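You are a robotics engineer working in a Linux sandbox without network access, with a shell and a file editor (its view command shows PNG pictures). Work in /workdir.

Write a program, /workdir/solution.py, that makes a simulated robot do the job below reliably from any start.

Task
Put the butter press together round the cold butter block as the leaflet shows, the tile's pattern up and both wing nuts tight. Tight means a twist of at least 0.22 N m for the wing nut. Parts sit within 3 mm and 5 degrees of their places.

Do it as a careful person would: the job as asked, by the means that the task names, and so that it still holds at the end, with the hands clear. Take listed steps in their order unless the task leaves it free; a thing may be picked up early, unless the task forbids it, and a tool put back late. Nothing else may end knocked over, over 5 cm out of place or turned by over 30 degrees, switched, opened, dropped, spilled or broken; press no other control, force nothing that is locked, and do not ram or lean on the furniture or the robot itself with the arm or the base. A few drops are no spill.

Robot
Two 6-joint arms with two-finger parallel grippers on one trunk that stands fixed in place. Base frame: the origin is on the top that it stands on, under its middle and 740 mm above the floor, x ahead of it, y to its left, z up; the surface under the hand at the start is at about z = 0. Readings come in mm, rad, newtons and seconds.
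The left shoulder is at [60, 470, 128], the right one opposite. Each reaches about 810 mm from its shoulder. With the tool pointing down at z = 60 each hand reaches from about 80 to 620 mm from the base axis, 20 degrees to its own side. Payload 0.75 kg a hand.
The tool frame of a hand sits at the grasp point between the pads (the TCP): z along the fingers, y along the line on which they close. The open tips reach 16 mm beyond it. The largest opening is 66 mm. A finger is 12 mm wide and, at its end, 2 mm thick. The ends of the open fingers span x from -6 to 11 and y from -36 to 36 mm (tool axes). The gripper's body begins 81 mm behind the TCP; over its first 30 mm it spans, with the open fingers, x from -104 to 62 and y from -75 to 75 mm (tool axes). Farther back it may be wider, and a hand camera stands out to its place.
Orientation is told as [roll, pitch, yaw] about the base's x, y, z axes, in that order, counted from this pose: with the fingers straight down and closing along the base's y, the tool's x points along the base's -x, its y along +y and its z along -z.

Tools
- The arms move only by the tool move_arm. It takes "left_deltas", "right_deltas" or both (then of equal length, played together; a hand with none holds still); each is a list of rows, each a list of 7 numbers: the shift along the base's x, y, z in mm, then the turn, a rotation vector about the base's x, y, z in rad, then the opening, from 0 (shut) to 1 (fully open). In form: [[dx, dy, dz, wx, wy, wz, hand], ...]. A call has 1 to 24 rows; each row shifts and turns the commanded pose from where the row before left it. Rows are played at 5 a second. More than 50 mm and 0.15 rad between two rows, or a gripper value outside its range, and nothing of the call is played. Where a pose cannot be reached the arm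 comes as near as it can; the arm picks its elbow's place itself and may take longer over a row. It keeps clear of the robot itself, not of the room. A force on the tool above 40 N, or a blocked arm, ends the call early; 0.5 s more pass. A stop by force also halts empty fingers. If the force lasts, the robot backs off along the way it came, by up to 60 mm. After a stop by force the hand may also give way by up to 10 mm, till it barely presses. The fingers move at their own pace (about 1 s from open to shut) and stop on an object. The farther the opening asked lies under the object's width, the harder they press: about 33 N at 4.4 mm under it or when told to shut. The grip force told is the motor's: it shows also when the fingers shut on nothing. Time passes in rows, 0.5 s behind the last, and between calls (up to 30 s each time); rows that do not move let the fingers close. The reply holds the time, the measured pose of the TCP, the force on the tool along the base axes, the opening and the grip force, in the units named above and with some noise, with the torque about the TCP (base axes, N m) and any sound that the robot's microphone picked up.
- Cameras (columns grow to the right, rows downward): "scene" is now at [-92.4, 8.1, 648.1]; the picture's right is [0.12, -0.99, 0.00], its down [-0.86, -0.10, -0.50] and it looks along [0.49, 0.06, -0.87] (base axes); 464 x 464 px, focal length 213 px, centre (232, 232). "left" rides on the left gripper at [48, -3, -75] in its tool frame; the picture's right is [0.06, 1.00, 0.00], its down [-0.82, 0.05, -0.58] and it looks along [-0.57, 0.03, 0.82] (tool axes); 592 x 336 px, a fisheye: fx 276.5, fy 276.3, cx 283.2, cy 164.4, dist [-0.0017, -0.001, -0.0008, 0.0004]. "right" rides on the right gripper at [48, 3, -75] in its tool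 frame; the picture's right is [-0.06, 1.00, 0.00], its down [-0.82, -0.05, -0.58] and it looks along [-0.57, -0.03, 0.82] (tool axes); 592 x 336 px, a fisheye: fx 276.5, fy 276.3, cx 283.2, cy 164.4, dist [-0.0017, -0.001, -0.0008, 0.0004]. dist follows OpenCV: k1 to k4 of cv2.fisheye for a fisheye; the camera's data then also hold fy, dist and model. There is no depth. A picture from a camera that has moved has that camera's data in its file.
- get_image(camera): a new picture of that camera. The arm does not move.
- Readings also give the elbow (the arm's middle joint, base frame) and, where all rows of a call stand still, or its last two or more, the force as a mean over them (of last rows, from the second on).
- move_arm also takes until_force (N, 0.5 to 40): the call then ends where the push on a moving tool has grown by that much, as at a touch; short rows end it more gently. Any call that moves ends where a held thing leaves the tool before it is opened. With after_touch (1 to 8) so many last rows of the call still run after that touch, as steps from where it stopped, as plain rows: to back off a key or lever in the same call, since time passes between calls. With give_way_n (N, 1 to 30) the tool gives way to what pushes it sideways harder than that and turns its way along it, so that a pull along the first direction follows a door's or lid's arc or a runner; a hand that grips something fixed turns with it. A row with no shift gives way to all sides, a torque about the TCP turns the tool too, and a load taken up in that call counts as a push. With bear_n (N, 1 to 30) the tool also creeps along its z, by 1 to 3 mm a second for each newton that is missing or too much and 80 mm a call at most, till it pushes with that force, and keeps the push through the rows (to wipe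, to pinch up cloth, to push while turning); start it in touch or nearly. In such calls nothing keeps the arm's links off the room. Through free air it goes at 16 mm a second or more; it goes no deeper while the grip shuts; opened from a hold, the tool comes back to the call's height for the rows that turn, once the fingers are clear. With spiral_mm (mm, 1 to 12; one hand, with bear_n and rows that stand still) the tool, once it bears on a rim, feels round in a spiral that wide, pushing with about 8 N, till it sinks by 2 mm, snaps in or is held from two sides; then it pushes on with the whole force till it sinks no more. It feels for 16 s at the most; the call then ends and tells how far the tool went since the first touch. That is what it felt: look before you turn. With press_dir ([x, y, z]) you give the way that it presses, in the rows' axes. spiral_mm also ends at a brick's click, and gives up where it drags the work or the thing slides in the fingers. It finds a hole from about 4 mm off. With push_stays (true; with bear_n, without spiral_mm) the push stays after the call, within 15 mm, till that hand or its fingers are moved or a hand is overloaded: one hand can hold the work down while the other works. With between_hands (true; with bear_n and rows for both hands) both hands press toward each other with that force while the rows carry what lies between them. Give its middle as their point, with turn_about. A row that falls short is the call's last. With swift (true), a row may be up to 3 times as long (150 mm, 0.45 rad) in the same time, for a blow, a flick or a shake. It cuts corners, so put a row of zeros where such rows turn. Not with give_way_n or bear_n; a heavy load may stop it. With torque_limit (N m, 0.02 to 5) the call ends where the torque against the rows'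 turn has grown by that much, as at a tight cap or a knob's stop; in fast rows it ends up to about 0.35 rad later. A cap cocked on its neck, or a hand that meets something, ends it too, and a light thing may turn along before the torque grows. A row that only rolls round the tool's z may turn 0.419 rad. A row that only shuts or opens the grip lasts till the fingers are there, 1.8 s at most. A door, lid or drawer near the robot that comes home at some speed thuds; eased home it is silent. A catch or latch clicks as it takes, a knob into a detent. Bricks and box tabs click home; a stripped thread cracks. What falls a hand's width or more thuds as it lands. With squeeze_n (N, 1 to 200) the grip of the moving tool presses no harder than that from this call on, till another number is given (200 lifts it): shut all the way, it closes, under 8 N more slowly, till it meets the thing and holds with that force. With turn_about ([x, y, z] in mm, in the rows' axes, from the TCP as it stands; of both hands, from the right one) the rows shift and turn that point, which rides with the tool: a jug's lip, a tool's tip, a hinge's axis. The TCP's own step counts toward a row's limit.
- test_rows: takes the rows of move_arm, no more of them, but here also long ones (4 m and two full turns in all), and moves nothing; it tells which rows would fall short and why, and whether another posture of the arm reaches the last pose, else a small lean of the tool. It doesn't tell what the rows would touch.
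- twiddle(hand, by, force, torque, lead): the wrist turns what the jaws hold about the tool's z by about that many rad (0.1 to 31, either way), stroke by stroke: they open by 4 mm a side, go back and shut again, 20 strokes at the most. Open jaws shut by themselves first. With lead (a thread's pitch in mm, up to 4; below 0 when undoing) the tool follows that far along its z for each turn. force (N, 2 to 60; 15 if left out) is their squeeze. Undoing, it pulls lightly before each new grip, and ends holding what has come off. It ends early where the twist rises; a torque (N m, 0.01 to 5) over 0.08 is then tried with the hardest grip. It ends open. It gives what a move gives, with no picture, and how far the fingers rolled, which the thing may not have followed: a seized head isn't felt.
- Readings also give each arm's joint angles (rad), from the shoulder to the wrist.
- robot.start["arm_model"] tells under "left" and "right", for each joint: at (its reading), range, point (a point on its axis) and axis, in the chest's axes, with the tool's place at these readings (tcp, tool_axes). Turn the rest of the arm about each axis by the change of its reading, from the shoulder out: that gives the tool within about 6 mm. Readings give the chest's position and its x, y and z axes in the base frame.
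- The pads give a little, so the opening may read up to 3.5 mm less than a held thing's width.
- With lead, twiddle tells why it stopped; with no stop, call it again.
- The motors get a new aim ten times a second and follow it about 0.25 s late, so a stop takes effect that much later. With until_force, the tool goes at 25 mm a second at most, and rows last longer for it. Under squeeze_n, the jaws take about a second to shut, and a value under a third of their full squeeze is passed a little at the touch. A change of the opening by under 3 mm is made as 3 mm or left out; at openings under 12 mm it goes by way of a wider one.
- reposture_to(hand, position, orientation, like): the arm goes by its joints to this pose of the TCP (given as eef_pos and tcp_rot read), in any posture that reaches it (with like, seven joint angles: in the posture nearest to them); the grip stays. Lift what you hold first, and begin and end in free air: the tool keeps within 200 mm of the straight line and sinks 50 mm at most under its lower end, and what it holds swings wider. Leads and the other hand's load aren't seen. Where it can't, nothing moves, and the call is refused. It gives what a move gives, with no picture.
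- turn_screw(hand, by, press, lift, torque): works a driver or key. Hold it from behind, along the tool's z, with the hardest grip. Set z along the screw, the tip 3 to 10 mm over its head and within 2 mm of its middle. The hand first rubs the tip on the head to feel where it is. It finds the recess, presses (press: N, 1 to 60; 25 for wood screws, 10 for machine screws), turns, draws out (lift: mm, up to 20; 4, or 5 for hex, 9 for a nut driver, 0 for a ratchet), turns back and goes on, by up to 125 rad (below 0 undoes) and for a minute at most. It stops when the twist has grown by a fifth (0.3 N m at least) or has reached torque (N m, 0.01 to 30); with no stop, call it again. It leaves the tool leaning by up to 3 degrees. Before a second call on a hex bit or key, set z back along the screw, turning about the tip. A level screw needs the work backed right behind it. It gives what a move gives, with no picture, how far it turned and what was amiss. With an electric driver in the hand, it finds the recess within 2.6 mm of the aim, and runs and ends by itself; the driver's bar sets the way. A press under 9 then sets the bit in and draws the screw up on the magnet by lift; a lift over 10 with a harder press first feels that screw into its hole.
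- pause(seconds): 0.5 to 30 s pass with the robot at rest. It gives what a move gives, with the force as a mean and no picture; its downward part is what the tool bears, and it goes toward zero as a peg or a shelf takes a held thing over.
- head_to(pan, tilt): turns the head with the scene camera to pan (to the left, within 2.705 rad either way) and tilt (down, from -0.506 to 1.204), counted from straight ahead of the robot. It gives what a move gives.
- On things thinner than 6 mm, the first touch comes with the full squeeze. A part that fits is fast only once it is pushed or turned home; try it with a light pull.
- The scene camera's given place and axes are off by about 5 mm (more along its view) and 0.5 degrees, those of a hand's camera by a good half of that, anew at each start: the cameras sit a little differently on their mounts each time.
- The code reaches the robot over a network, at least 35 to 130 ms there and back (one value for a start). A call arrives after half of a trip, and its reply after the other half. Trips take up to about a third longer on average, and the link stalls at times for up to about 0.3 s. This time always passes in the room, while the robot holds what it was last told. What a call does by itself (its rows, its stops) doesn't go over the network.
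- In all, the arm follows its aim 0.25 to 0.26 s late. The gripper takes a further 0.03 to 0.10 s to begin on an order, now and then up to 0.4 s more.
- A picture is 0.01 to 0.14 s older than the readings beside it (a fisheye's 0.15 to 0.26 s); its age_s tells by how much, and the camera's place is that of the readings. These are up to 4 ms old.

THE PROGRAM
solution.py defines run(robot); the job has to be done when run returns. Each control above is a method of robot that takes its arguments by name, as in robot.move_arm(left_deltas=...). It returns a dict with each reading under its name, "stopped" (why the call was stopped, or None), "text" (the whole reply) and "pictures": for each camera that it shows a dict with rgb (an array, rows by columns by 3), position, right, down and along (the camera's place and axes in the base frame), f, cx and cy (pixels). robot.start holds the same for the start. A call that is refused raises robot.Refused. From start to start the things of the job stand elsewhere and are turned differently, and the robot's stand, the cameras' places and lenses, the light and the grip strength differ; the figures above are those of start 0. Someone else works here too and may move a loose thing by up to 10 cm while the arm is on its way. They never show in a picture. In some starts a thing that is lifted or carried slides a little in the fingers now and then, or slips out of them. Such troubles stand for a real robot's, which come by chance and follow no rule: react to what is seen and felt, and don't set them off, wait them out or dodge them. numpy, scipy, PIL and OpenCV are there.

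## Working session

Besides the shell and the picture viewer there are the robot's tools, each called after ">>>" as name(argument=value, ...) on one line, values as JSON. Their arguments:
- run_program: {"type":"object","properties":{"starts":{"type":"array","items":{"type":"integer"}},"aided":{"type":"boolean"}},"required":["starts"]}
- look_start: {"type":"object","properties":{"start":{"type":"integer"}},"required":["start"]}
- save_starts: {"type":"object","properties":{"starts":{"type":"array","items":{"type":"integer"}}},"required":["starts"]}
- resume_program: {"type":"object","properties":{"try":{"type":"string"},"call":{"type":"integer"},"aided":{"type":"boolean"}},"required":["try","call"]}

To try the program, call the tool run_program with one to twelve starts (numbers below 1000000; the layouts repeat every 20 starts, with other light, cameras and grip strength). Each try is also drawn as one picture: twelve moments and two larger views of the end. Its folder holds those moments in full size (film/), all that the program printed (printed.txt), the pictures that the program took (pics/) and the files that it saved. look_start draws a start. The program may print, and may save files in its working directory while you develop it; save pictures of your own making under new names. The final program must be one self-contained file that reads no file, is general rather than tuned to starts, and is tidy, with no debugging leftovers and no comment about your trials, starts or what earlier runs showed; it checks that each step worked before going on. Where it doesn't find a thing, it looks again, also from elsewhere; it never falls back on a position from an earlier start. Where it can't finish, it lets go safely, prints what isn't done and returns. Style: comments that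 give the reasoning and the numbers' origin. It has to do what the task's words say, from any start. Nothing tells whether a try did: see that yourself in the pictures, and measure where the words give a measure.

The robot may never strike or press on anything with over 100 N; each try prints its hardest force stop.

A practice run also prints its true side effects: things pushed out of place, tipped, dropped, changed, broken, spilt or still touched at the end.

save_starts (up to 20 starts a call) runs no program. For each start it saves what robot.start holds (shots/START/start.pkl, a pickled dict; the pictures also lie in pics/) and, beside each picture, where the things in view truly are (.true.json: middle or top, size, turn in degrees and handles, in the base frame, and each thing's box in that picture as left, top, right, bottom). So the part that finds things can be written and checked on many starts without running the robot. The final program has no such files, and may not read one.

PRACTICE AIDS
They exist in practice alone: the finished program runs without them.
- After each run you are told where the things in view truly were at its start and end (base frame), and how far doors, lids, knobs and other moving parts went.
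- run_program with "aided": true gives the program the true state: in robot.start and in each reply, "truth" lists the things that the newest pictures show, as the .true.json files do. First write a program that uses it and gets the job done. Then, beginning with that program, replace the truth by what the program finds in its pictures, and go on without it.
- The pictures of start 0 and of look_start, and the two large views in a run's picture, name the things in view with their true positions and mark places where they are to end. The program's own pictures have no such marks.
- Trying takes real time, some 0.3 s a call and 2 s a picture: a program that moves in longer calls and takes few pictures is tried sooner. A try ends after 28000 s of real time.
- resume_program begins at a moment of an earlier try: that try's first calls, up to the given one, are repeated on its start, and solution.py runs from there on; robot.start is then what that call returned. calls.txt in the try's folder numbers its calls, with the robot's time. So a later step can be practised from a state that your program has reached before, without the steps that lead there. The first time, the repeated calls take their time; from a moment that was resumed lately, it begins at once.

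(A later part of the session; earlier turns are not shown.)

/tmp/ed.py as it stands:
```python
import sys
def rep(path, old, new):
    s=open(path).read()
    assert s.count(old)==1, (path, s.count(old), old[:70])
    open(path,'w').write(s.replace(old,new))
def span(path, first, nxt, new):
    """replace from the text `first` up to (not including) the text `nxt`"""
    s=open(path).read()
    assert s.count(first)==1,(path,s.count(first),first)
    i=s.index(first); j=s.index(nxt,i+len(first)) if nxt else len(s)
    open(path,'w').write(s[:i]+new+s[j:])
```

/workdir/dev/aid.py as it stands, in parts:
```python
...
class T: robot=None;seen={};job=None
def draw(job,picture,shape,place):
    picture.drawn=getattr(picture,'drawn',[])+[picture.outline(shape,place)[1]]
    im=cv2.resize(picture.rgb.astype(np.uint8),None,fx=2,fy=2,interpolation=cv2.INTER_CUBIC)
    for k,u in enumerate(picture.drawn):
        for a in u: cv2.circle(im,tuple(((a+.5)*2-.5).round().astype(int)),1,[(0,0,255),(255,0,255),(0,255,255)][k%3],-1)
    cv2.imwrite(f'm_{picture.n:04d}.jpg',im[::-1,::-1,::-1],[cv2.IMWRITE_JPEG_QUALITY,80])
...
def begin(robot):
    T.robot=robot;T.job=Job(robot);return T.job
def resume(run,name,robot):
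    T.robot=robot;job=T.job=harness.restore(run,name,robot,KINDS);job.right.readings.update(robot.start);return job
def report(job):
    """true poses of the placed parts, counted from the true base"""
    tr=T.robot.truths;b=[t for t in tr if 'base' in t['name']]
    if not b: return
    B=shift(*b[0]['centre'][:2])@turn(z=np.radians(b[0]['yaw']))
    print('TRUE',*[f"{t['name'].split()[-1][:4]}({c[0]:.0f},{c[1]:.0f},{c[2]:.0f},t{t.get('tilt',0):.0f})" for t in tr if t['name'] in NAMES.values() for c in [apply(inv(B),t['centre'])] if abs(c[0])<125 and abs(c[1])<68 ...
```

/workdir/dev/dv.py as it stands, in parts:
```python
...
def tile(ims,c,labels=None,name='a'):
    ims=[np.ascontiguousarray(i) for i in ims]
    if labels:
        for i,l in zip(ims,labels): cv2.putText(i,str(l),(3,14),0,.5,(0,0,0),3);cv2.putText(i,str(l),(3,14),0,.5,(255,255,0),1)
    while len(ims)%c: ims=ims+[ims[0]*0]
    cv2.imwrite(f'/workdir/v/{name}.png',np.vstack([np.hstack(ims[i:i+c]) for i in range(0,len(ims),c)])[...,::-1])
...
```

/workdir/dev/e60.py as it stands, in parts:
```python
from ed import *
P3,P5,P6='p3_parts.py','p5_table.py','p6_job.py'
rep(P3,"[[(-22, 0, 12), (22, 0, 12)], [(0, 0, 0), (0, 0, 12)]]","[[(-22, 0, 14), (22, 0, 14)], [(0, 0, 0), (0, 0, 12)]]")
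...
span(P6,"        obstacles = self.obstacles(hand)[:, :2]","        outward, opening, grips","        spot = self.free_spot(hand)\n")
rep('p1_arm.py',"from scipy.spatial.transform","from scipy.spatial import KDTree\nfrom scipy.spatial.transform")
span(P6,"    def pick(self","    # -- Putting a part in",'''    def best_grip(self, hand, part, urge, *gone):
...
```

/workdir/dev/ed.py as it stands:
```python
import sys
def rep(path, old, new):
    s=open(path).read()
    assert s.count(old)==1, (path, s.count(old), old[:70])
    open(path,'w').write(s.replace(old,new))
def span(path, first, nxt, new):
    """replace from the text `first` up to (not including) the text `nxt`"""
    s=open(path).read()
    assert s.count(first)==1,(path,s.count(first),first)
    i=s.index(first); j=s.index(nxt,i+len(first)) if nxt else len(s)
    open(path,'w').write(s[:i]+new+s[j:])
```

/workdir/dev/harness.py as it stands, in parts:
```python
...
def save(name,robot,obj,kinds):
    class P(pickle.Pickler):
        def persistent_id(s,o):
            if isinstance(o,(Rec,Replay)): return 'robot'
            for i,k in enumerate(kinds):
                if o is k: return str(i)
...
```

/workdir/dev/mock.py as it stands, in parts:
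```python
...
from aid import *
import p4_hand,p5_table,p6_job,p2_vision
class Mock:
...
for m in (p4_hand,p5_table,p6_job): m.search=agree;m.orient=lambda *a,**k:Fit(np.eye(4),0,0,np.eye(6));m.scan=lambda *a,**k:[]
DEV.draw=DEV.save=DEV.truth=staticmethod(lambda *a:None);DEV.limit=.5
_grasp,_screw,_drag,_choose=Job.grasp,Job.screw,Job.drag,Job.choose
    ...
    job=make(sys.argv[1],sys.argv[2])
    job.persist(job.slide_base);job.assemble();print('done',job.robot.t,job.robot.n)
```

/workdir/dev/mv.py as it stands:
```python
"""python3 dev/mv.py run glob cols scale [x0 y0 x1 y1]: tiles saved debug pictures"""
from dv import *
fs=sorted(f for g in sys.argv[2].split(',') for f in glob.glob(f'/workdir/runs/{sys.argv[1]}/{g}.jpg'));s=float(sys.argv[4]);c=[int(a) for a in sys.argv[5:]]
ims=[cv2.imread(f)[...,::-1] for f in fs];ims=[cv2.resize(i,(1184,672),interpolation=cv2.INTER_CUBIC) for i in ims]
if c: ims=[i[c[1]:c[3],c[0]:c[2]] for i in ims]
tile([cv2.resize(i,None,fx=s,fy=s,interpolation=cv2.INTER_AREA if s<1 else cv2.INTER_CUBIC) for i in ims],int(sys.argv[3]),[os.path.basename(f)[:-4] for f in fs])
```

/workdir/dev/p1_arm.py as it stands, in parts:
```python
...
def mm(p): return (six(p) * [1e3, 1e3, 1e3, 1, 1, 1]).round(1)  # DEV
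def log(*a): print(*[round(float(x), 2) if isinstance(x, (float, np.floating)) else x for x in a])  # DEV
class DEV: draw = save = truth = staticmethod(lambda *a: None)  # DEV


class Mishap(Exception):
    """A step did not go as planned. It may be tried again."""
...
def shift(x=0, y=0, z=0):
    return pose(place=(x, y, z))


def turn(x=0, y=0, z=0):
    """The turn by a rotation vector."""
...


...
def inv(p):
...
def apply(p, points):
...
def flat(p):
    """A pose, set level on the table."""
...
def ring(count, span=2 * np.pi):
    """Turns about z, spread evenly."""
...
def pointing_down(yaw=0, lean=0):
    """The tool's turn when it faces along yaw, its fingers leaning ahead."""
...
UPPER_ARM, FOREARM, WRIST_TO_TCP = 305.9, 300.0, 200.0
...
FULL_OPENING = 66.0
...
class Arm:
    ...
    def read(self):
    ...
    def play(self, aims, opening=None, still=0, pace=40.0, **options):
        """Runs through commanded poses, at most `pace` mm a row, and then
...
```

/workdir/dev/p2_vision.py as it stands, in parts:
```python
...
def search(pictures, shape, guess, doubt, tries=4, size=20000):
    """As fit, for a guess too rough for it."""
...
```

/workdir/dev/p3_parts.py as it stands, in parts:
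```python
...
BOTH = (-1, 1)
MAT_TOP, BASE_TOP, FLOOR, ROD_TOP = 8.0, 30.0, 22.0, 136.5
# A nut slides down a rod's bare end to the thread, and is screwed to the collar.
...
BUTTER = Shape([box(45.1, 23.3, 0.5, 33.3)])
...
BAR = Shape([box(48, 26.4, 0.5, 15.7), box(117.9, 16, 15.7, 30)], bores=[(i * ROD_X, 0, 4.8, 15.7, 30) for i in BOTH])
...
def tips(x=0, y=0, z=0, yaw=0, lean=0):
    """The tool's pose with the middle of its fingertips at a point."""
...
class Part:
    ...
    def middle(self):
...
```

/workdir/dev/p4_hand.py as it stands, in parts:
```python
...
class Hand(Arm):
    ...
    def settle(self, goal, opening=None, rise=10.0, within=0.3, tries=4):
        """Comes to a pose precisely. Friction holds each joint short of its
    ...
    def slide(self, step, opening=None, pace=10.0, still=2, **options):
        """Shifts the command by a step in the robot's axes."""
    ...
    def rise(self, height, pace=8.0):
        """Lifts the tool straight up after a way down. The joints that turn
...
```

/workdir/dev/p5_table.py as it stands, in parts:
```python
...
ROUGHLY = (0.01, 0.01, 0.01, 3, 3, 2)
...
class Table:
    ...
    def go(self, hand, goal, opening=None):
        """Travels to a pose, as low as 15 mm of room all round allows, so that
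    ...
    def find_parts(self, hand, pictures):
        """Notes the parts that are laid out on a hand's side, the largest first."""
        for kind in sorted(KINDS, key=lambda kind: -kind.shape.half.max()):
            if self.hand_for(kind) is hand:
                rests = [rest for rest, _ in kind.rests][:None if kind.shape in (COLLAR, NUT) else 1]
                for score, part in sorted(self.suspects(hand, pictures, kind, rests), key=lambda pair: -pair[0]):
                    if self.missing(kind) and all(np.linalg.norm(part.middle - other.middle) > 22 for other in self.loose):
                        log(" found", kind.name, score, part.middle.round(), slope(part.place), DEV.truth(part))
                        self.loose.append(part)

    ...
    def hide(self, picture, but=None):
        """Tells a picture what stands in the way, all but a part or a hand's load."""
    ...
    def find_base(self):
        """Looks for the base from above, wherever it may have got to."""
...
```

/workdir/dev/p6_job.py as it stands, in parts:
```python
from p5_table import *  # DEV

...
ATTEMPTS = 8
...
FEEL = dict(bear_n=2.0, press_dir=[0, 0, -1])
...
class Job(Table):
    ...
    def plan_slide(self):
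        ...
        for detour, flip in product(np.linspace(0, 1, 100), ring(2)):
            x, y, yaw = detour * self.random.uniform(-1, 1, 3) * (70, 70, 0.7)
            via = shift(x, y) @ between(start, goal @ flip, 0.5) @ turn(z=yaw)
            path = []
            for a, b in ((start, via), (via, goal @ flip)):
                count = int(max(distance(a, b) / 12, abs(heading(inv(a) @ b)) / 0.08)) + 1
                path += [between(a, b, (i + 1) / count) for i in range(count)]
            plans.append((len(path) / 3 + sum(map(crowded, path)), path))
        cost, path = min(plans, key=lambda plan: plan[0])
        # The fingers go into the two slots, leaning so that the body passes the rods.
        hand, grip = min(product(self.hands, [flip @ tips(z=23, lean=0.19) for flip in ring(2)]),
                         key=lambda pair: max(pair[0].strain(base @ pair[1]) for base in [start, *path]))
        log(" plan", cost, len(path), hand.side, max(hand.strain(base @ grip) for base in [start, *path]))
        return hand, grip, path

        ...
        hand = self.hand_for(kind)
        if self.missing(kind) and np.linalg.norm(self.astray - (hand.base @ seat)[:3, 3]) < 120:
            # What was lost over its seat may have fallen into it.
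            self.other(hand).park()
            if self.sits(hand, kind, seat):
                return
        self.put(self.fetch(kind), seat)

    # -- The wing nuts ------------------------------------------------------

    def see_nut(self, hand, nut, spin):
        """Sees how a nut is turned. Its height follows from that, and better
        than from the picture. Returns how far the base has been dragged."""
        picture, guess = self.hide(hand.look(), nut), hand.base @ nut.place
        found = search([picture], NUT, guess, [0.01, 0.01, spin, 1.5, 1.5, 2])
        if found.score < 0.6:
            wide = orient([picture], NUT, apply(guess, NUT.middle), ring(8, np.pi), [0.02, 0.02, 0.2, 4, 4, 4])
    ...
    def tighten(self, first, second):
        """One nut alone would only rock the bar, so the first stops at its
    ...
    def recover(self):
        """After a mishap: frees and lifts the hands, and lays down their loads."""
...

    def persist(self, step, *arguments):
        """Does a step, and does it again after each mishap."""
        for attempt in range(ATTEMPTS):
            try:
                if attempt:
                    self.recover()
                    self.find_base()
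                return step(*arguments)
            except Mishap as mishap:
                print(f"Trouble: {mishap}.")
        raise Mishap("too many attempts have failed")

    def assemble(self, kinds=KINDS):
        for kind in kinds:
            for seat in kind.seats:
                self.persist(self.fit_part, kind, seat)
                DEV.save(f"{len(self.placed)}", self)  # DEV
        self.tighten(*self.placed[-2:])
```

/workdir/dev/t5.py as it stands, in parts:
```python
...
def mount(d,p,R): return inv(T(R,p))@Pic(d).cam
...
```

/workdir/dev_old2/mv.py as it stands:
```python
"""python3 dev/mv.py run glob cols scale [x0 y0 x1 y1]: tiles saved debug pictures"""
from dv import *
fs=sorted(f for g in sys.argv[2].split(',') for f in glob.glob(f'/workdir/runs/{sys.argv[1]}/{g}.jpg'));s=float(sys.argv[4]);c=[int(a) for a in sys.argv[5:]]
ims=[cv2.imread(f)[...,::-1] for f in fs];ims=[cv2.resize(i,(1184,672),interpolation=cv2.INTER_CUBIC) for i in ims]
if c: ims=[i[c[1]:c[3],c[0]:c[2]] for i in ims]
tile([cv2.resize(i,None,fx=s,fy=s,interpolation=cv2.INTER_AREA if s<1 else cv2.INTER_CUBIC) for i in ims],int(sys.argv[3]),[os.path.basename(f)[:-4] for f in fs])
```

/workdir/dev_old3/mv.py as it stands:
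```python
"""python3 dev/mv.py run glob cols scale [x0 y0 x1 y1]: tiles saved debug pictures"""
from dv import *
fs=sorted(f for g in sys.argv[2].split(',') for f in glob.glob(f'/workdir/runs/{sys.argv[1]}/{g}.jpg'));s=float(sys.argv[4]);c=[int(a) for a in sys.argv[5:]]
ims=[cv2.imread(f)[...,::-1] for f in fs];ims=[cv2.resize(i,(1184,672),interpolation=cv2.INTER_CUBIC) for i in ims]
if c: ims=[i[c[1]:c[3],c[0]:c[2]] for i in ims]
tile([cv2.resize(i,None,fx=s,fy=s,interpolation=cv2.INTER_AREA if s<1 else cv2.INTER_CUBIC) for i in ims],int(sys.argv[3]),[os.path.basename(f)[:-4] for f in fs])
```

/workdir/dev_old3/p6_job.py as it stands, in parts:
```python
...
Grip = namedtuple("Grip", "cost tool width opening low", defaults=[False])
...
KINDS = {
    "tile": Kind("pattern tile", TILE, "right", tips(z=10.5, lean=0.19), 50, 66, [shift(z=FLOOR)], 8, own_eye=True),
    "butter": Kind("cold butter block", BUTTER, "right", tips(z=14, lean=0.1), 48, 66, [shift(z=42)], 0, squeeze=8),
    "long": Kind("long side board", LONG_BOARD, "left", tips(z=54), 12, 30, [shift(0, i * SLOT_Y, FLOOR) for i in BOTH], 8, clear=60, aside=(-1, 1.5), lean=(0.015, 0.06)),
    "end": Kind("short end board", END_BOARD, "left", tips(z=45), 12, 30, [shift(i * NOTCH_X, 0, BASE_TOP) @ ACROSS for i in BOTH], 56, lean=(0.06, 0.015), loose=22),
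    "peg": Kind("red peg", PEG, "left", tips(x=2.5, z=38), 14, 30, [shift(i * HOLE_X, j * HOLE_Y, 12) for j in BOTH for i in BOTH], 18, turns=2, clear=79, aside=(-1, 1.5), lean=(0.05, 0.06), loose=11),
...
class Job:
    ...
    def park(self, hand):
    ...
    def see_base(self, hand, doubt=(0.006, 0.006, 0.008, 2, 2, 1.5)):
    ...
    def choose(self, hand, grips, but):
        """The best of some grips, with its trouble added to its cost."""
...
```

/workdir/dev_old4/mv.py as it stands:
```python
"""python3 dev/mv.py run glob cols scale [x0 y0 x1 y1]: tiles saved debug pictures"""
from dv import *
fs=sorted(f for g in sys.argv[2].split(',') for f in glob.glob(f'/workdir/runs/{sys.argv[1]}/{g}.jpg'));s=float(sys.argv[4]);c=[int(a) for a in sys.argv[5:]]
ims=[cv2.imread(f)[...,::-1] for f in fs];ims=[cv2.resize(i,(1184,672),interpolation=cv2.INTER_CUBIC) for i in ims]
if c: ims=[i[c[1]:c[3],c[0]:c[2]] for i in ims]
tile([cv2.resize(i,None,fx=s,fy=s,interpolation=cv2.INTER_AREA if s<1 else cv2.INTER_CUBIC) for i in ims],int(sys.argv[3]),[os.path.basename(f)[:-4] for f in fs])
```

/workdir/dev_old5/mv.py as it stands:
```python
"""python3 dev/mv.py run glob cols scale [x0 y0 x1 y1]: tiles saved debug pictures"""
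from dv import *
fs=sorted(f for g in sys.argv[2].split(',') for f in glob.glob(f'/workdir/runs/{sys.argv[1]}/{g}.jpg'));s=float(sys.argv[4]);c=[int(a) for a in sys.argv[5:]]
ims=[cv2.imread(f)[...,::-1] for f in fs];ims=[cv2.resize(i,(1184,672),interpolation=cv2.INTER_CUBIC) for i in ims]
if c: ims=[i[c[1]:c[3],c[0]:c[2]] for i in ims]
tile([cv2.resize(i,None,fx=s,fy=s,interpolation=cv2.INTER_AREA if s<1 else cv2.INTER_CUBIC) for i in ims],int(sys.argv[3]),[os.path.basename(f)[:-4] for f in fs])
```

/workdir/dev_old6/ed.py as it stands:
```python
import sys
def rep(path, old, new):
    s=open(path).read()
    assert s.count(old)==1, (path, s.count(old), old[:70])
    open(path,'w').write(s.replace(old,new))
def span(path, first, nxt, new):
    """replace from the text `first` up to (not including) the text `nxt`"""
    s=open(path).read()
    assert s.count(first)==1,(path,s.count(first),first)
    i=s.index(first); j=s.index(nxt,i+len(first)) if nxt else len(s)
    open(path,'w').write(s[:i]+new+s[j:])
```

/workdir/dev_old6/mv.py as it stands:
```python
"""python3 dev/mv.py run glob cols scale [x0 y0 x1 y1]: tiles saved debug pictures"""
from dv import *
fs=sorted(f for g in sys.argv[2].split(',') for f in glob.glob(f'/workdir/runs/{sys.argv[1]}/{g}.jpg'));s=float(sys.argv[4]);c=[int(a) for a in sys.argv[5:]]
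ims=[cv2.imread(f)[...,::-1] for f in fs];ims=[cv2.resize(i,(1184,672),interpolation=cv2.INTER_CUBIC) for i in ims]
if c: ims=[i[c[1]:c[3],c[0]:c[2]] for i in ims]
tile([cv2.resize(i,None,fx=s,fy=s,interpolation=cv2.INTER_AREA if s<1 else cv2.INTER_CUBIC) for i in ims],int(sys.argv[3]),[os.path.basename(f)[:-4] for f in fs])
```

View /workdir/v/a.png

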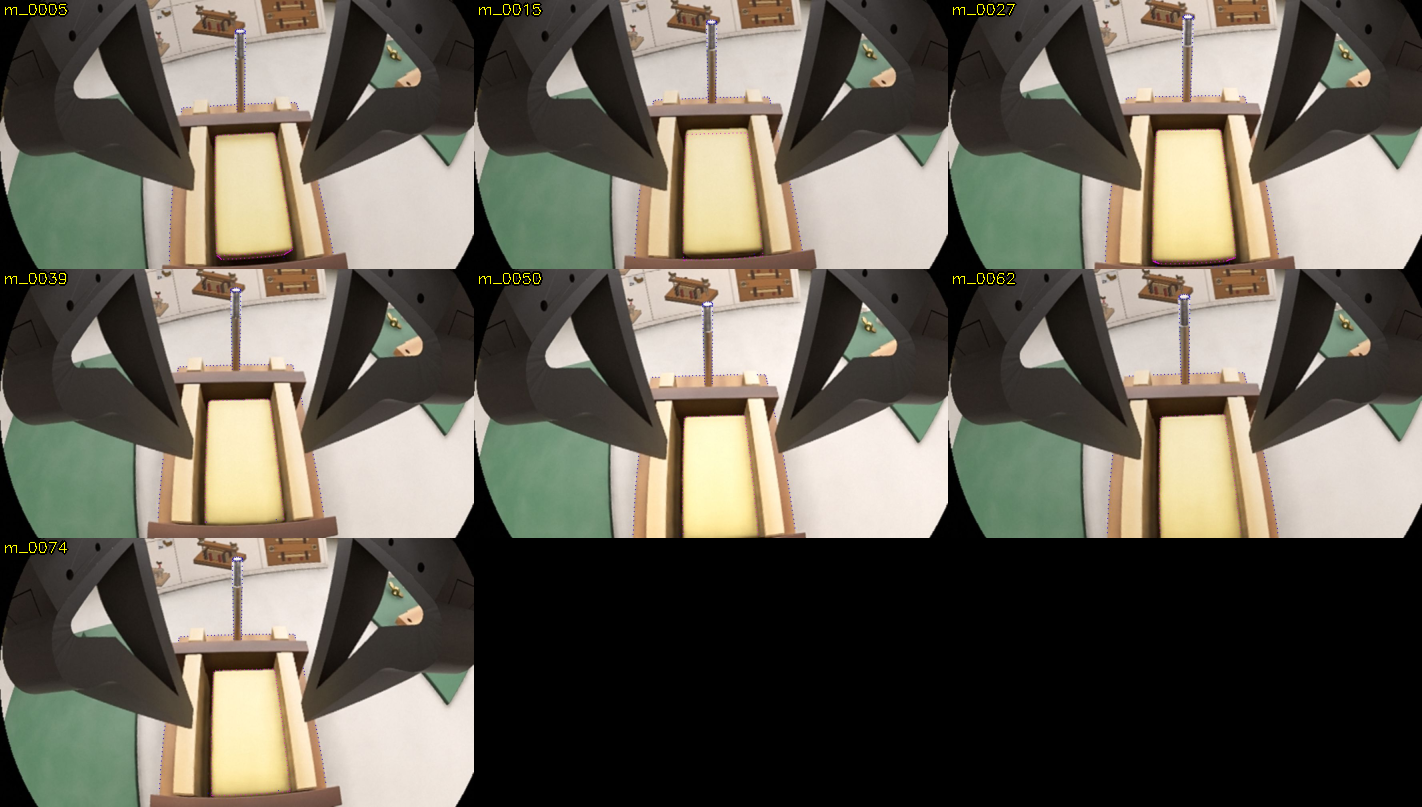

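```bash
cd /workdir/dev && python3 - <<'E'
from ed import *
rep('p6_job.py','''    # -- The wing nuts ---''','''    # -- The butter in its box ----------------------------------------------

    def see_butter(self, hand):
        """How far the butter is off the middle. Seen from straight above, none
        of its edges is behind a board."""
        butter = next(part for part in self.placed if part.kind.shape is BUTTER)
        views = [Grip(5 * (lean + 0.5), flat(hand.base) @ shift(z=255) @ pointing_down(yaw, lean) @ shift(*-hand.mount[:3, 3]))
                 for yaw in (0, np.pi) for lean in (-0.5, -0.4)]
        self.go(hand, self.choose(hand, views).tool, FULL_OPENING)
        hand.slide((0, 0, 0))
        picture = self.hide(self.see_base(hand, ROUGHLY), butter)
        found = search([picture], BUTTER, hand.base @ butter.place, [0.003, 0.003, 0.02, 2.5, 2.5, 0.3])
        DEV.draw(self, picture, BUTTER, found.place)  # DEV
        log(" butter", found.score, found.share, mm(inv(hand.base) @ found.place), DEV.butter())
        if found.score < 0.5:
            raise Mishap("the butter is not seen in its box")
        return (found.place - hand.base)[:3, 3] * (1, 1, 0)

    def draw_butter(self, hand, step):
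        """Draws the butter along by its top, which sticks to the fingertips
        more than it does to the tile. Only the wrist moves: its friction is
        worth 1 mm at the tips, and that of the shoulder 5 mm."""
        over = self.choose(hand, [Grip(0, hand.base @ spin @ tips(z=BUTTER_TOP + 6), opening=20) for spin in ring(2)]).tool
        self.go(hand, shift(z=20) @ over, 20)
        hand.settle(over, within=1.5, tries=2)
        hand.play([], still=6, **FEEL)
        hand.aim, start, length = hand.read(), (hand.tool @ hand.foot)[:3, 3], np.linalg.norm(step)
        wrist = shift(*apply(hand.aim, (0, 0, -WRIST_TO_TCP)))
        swing = wrist @ turn(*0.003 * np.cross(hand.aim[:3, 2], step / length)) @ inv(wrist)
        trace = []  # DEV
        for _ in range(14):
            hand.play([swing @ hand.aim])
            trace.append(((hand.tool @ hand.foot)[:3, 3] - start).round(1))  # DEV
            if ((hand.tool @ hand.foot)[:3, 3] - start) @ step / length > length:
                break
        log("  drawn", step, *trace[-2:], len(trace), hand.force)
        hand.rise(20, pace=4)

    def centre_butter(self):
        """The boards have shoved the butter about on their way in, and the bar
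        may add 1 mm to that."""
        self.right.park()
        for allowed in (1.3, 1.3, 1.5, 1.5, 1.8, 1.8):
            miss = self.see_butter(self.left)
            if np.linalg.norm(miss) < allowed:
                return
            self.draw_butter(self.left, -miss)
        raise Mishap("the butter does not come to the middle")

    # -- The wing nuts ---''')
rep('p6_job.py','''        for kind in kinds:
            for seat''','''        for kind in kinds:
            if kind.shape is BAR:
                self.persist(self.centre_butter)
            for seat''')
rep('p3_parts.py',"MAT_TOP, BASE_TOP, FLOOR, ROD_TOP = 8.0, 30.0, 22.0, 136.5","MAT_TOP, BASE_TOP, FLOOR, BUTTER_TOP, ROD_TOP = 8.0, 30.0, 22.0, 76.0, 136.5")
rep('p1_arm.py',"class DEV: draw = save = truth =","class DEV: draw = save = truth = butter =")
open('aid.py','a').write('''def butter():
    tr=T.robot.truths;b=[t for t in tr if 'press base' in t['name']];u=[t for t in tr if 'block' in t['name']]
    if not b or not u: return ''
    y=np.radians((b[0]['yaw']+90)%180-90);return 'T'+str(apply(inv(shift(*b[0]['centre'][:2])@turn(z=y)),u[0]['centre'])[:2].round(1))
DEV.butter=staticmethod(butter)
''')
E
cd /workdir && cat > solution.py <<'E'
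import sys; sys.path.insert(0,'/workdir/dev')
from aid import *
def main(robot):
    job=resume('040_start73','6',robot);job.holes=[]
    job.centre_butter()
    for a in (2.5,4.5,0.7,5.6):
        log('push',a)
        job.draw_butter(job.left,3.5*np.array([np.cos(a),np.sin(a),0]))
        job.centre_butter()
def run(robot): harness.go(robot,main)
E
```

```text
(no output)
```

>>> resume_program(try="040_start73", call=367, aided=true)

```text
start 73: the program ran to its end; ended at 976 s after 225 calls; force stops 0; side effects: none; picture: runs/042_start73/film.png
truly, at the start (base frame, mm): butter press base middle [365.0, -72.0, 68.0], turned -133.0 degrees; pattern tile middle [249.0, -485.0, 18.0], turned -21.0 degrees; cold butter block middle [116.0, -309.0, 17.0], turned 150.0 degrees; long side board middle [240.0, 289.0, 40.0], turned -96.0 degrees; short end board middle [367.0, 308.0, 36.0], turned -96.0 degrees; spacer collar middle [444.0, -456.0, 14.0], turned 37.0 degrees; long side board middle [298.0, 283.0, 40.0], turned -96.0 degrees; short end board middle [366.0, 181.0, 36.0], turned -96.0 degrees; spacer collar middle [499.0, -438.0, 11.0], turned 64.0 degrees; red peg middle [446.0, 332.0, 39.0], turned 84.0 degrees; red peg middle [442.0, 296.0, 39.0], turned 84.0 degrees; red peg middle [439.0, 260.0, 39.0], turned 84.0 degrees; red peg middle [435.0, 224.0, 39.0], turned 84.0 degrees; plunger bar middle [339.0, -383.0, 23.0], turned -79.0 degrees; wing nut middle [498.0, -347.0, 9.0], turned -84.0 degrees; wing nut middle [428.0, -377.0, 17.0], turned 33.0 degrees
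truly, at the end (base frame, mm): butter press base middle [235.0, 23.0, 68.0], turned 165.0 degrees; cold butter block middle [235.0, 22.0, 59.0], turned -15.0 degrees; long side board middle [227.0, -10.0, 54.0], turned -15.0 degrees; short end board middle [181.0, 37.0, 58.0], turned -105.0 degrees; spacer collar middle [444.0, -456.0, 14.0], turned 37.0 degrees; long side board middle [244.0, 56.0, 54.0], turned -15.0 degrees; short end board middle [290.0, 8.0, 58.0], turned -105.0 degrees; spacer collar middle [499.0, -438.0, 11.0], turned 64.0 degrees; red peg middle [439.0, 260.0, 39.0], turned 84.0 degrees; red peg middle [435.0, 224.0, 39.0], turned 84.0 degrees; plunger bar middle [339.0, -383.0, 23.0], turned -79.0 degrees; wing nut middle [498.0, -347.0, 9.0], turned -84.0 degrees; wing nut middle [426.0, -379.0, 17.0], turned 32.0 degrees; green parts board middle [339.0, -383.0, 4.0], turned -79.0 degrees; green parts board middle [337.0, 249.0, 12.0], turned -96.0 degrees; butter press leaflet middle [624.0, -54.0, 133.0], turned -87.0 degrees
355s real, cpu 5, mem 182 0 troubles |  butter 0.94 1.0 [-0.1  0.6 -3.1  0.8 -0.7 42.2] T[ 0.3 -1. ]
```

```bash
cd /workdir && cat runs/042_start73/out.txt | cut -c1-150; python3 dev/mv.py 042_start73 'm_00[0-6]*' 2 0.5
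```

```text
 butter 0.95 1.0 [ 0.2 -0.1 -6.4  3.2 -0.4 42.1] T[ 3.4 -1.2]
  drawn [-3.25  0.87 -0.  ] [-1.1  2.5 -1.5] [-2.9  3.9 -1.6] 9 [-1.5  3.6  1.8]
 butter 0.95 1.0 [-0.1  0.  -3.1 -0.2  1.4 42.2] T[-0.3  1. ]
  drawn [-0.57 -1.66 -0.  ] [ 0.2 -1.9  0. ] [ 0.3 -2.2  0. ] 9 [-0.3  2.4  6.2]
 butter 0.95 1.0 [ 0.1  0.5 -2.3  0.8 -0.3 42.1] T[ 1.2 -0.7]
push 2.5
  drawn [-2.8   2.09  0.  ] [-1.7  3.4 -0.7] [-1.8  3.5 -0.6] 10 [ 1.6 -2.1  5.4]
 butter 0.93 1.0 [-0.1 -0.7  0.4 -3.   3.2 42.2] T[-3.   3.3]
  drawn [ 1.69 -4.11 -0.  ] [ 2.  -3.9 -0.1] [ 2.2 -4.8  0.1] 11 [-0.7  1.1  8.2]
 butter 0.95 1.0 [ 0.   0.2 -2.6  0.9 -0.1 42.2] T[ 0.3 -1. ]
push 4.5
  drawn [-0.74 -3.42  0.  ] [ 0.5 -3.5  0.1] [ 0.6 -3.8  0.1] 9 [0.7 0.5 6.1]
 butter 0.92 1.0 [-0.   0.7 -0.9  1.5 -2.  42.3] T[ 1.7 -2.6]
  drawn [-1.12  1.94 -0.  ] [-0.2  1.2 -0.3] [-0.7  3.8 -0.1] 6 [-1.9  1.8  4.8]
 butter 0.96 1.0 [-0.1 -0.1 -3.6 -0.3  0.8 42.2] T[-0.3  1. ]
push 0.7
  drawn [2.68 2.25 0.  ] [ 2.   0.7 -0.6] [ 2.6  2.4 -0.3] 8 [-1.2  4.   3.9]
 butter 0.9 1.0 [-0.3 -0.1 -1.1  1.4  3.5 42.3] T[1.2 3.4]
  drawn [-2.53 -3.38 -0.  ] [-1.  -2.7 -0.4] [-1.5 -4.7 -0.5] 13 [ 1.9 -2.1  6.9]
 butter 0.96 1.0 [ 0.1 -0.4  3.5  0.4  1.4 42.2] T[0.7 1.2]
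  drawn [-1.05 -1.51 -0.  ] [-0.1 -1.6 -0.4] [-0.6 -3.5 -0.1] 12 [0.2 1.5 5.7]
 butter 0.94 1.0 [-0.2 -0.2  5.2  0.9 -1.2 42.2] T[ 0.5 -1.9]
push 5.6
  drawn [ 2.71 -2.21  0.  ] [ 2.7 -2.1 -0.2] [ 2.9 -2.1 -0.2] 10 [-3.2  4.9  7.4]
 butter 0.92 1.0 [-0.1 -0.4 -1.2  4.5 -2.5 42.3] T[ 5.2 -3.8]
  drawn [-4.    3.23 -0.  ] [-2.4  4.  -0.6] [-3.3  5.8 -0.3] 13 [ 0.3 -1.   5.5]
 butter 0.93 1.0 [-0.1 -0.3 -1.6 -1.1  2.6 42.3] T[-1.7  2.6]
  drawn [ 0.03 -3.08 -0.  ] [ 0.8 -3.  -0. ] [ 1.4 -5.7 -0.1] 11 [ 1.9 -1.3 10.2]
 butter 0.94 1.0 [-0.1  0.6 -3.1  0.8 -0.7 42.2] T[ 0.3 -1. ]
```

View /workdir/v/a.png

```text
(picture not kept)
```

```bash
cd /workdir/dev && grep -n "def centre_butter\|def draw_butter\|def see_butter" p6_job.py && python3 - <<'E'
from ed import *
rep('p6_job.py',"@ step / length > length:","@ step / length > 0.8 * length:")
span('p6_job.py',"    def persist(self",None,'''    def persist(self, step, *arguments):
        """Does a step, and does it again after each mishap."""
        for attempt in range(ATTEMPTS):
            try:
                if attempt:
                    self.recover()
                if attempt and self.mats:
                    self.find_base()
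                return step(*arguments)
            except Mishap as mishap:
                print(f"Trouble: {mishap}.")
        raise Mishap("too many attempts have failed")

    def assemble(self):
        self.persist(self.survey)
        DEV.save("survey", self)  # DEV
        self.persist(self.slide_base)
        DEV.save("slid", self)  # DEV
        for kind in KINDS:
            if kind.shape is BAR:
                self.persist(self.centre_butter)
            for seat in kind.seats:
                self.persist(self.fit_part, kind, seat)
                DEV.save(f"{len(self.placed)}", self)  # DEV
        self.tighten(*self.placed[-2:])

    def left_to_do(self):
        counts = {kind.name: len(kind.seats) - sum(part.kind is kind for part in self.placed) for kind in KINDS}
        return [f"putting in {count} x {name}" for name, count in counts.items() if count] + ["tightening the wing nuts"]

    def withdraw(self):
        """Lays down what is still held, and takes both hands clear."""
        for _ in range(3):
            try:
                self.recover()
                for hand in self.hands:
                    hand.park()
                return
            except Mishap as mishap:
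                print(f"Trouble: {mishap}.")
        print("The hands could not be taken clear.")


def run(robot):
    job = Job(robot)
    try:
        job.assemble()
        print("The butter press is together, and both wing nuts are tight.")
    except Mishap as mishap:
        print(f"Giving up: {mishap}. Not done: {', '.join(job.left_to_do())}.")
    job.withdraw()
''')
E
cat > head.txt <<'E'
"""Puts a butter press together round a cold butter block.

The order is the leaflet's: the tile with its pattern up, the butter, two long
boards, two end boards, four pegs, the plunger bar, two collars, two wing nuts.

The arms' readings are off by up to 25 mm, and the parts have about 1 mm of play.
So all is done by the hand cameras, which fit the parts' edges:

1. A look round calibrates both arms and finds the base and the parts.
2. The base is slid to where both hands can point down at all of it.
3. Each part is inspected, turned upright if need be, and taken. Over its seat
   it is measured against the base, set lightly on the rim, and wiggled in.
   It counts as done once it is seen in its seat.
4. The nuts are screwed down in half turns, and tightened turn about.

A step that goes wrong raises a Mishap. The hands then free themselves, look
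again for the base and for what is lost, and the step is done anew.
"""

E
cat > build.py <<'E'
"""python3 dev/build.py out.py: the tidy single file"""
import ast,re,sys
src=open('/workdir/dev/head.txt').read()
for n in ('p1_arm','p2_vision','p3_parts','p4_hand','p5_table','p6_job'):
    text=open(f'/workdir/dev/{n}.py').read()
    lines=text.split('\n');drop={i for i,l in enumerate(lines) if l.rstrip().endswith('# DEV')}
    for node in ast.walk(ast.parse(text)):
        if isinstance(node,ast.Expr) and isinstance(node.value,ast.Call) and getattr(node.value.func,'id','')=='log':
            drop|=set(range(node.lineno-1,node.end_lineno))
    src+='\n'.join(l for i,l in enumerate(lines) if i not in drop).strip('\n')+'\n\n\n'
src=re.sub(r'\n{4,}','\n\n\n',src).rstrip('\n')+'\n'
assert 'DEV' not in src and not re.search(r'\blog\(',src)
tree=ast.parse(src)
# names that are set but never read
for f in ast.walk(tree):
    if isinstance(f,(ast.FunctionDef,ast.Module)):
        names=[n for n in ast.walk(f) if isinstance(n,ast.Name)]
        stored={n.id for n in (names if isinstance(f,ast.FunctionDef) else [m for s in f.body if isinstance(s,ast.Assign) for m in ast.walk(s) if isinstance(m,ast.Name)]) if isinstance(n.ctx,ast.Store)}
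        if isinstance(f,ast.FunctionDef): stored|={a.arg for a in f.args.args}-{'self'}
        unused=stored-{n.id for n in names if isinstance(n.ctx,ast.Load)}-{'_'}
        if unused: print('unused in',getattr(f,'name','module'),unused)
for f in ast.walk(tree):
    if isinstance(f,ast.FunctionDef) and len(re.findall(r'\b'+f.name+r'\b',src))<2 and not f.name.startswith('__'): print('never called',f.name)
print(len(src.splitlines()),'lines; over 125 columns:',sum(len(l)>125 for l in src.splitlines()))
open(sys.argv[1],'w').write(src)
E
python3 build.py /workdir/v/final.py && sed -i "s/    job.persist(job.slide_base);job.assemble();print/    job.survey=lambda:None;job.assemble();job.withdraw();print/; s/^DEV.draw=DEV.save=DEV.truth=/DEV.draw=DEV.save=DEV.truth=DEV.butter=/" mock.py && timeout 500 python3 mock.py 040_start73 survey | grep -E "butter|Trouble|done|Error" | cut -c1-120 | tail
```

```text
436:    def see_butter(self, hand):
452:    def draw_butter(self, hand, step):
472:    def centre_butter(self):
unused in find_parts {'score'}
unused in plan_slide {'cost'}
never called run
1940 lines; over 125 columns: 5
== butter [0. 0.] call 56 t 88.7
 butter 0.9 1 [ 0.  0.  0.  0.  0. 42.] None
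done 1350.4000000001295 797
```

```bash
cd /workdir/dev && python3 - <<'E'
from ed import *
rep('p6_job.py',"cost, path = min(plans, key=lambda plan: plan[0])","_, path = min(plans, key=lambda plan: plan[0])")
rep('p6_job.py','log(" plan", cost, len(path)','log(" plan", _, len(path)')
rep('p5_table.py',"for score, part in sorted(self.suspects","for _, part in sorted(self.suspects")
rep('p5_table.py','log(" found", kind.name, score,','log(" found", kind.name, _,')
E
cd /workdir
cat > dev/bench.py <<'E'
import sys; sys.path.insert(0,'/workdir/dev')
from aid import *
import p6_job
def main(robot):
    job=begin(robot)
    try: job.assemble();end='done'
    except Mishap as m: end=f'GAVE UP {m} {job.left_to_do()}'
    job.withdraw();report(job);print(end)
def run(robot): harness.go(robot,main)
E
cp dev/bench.py solution.py
```

```text
(no output)
```

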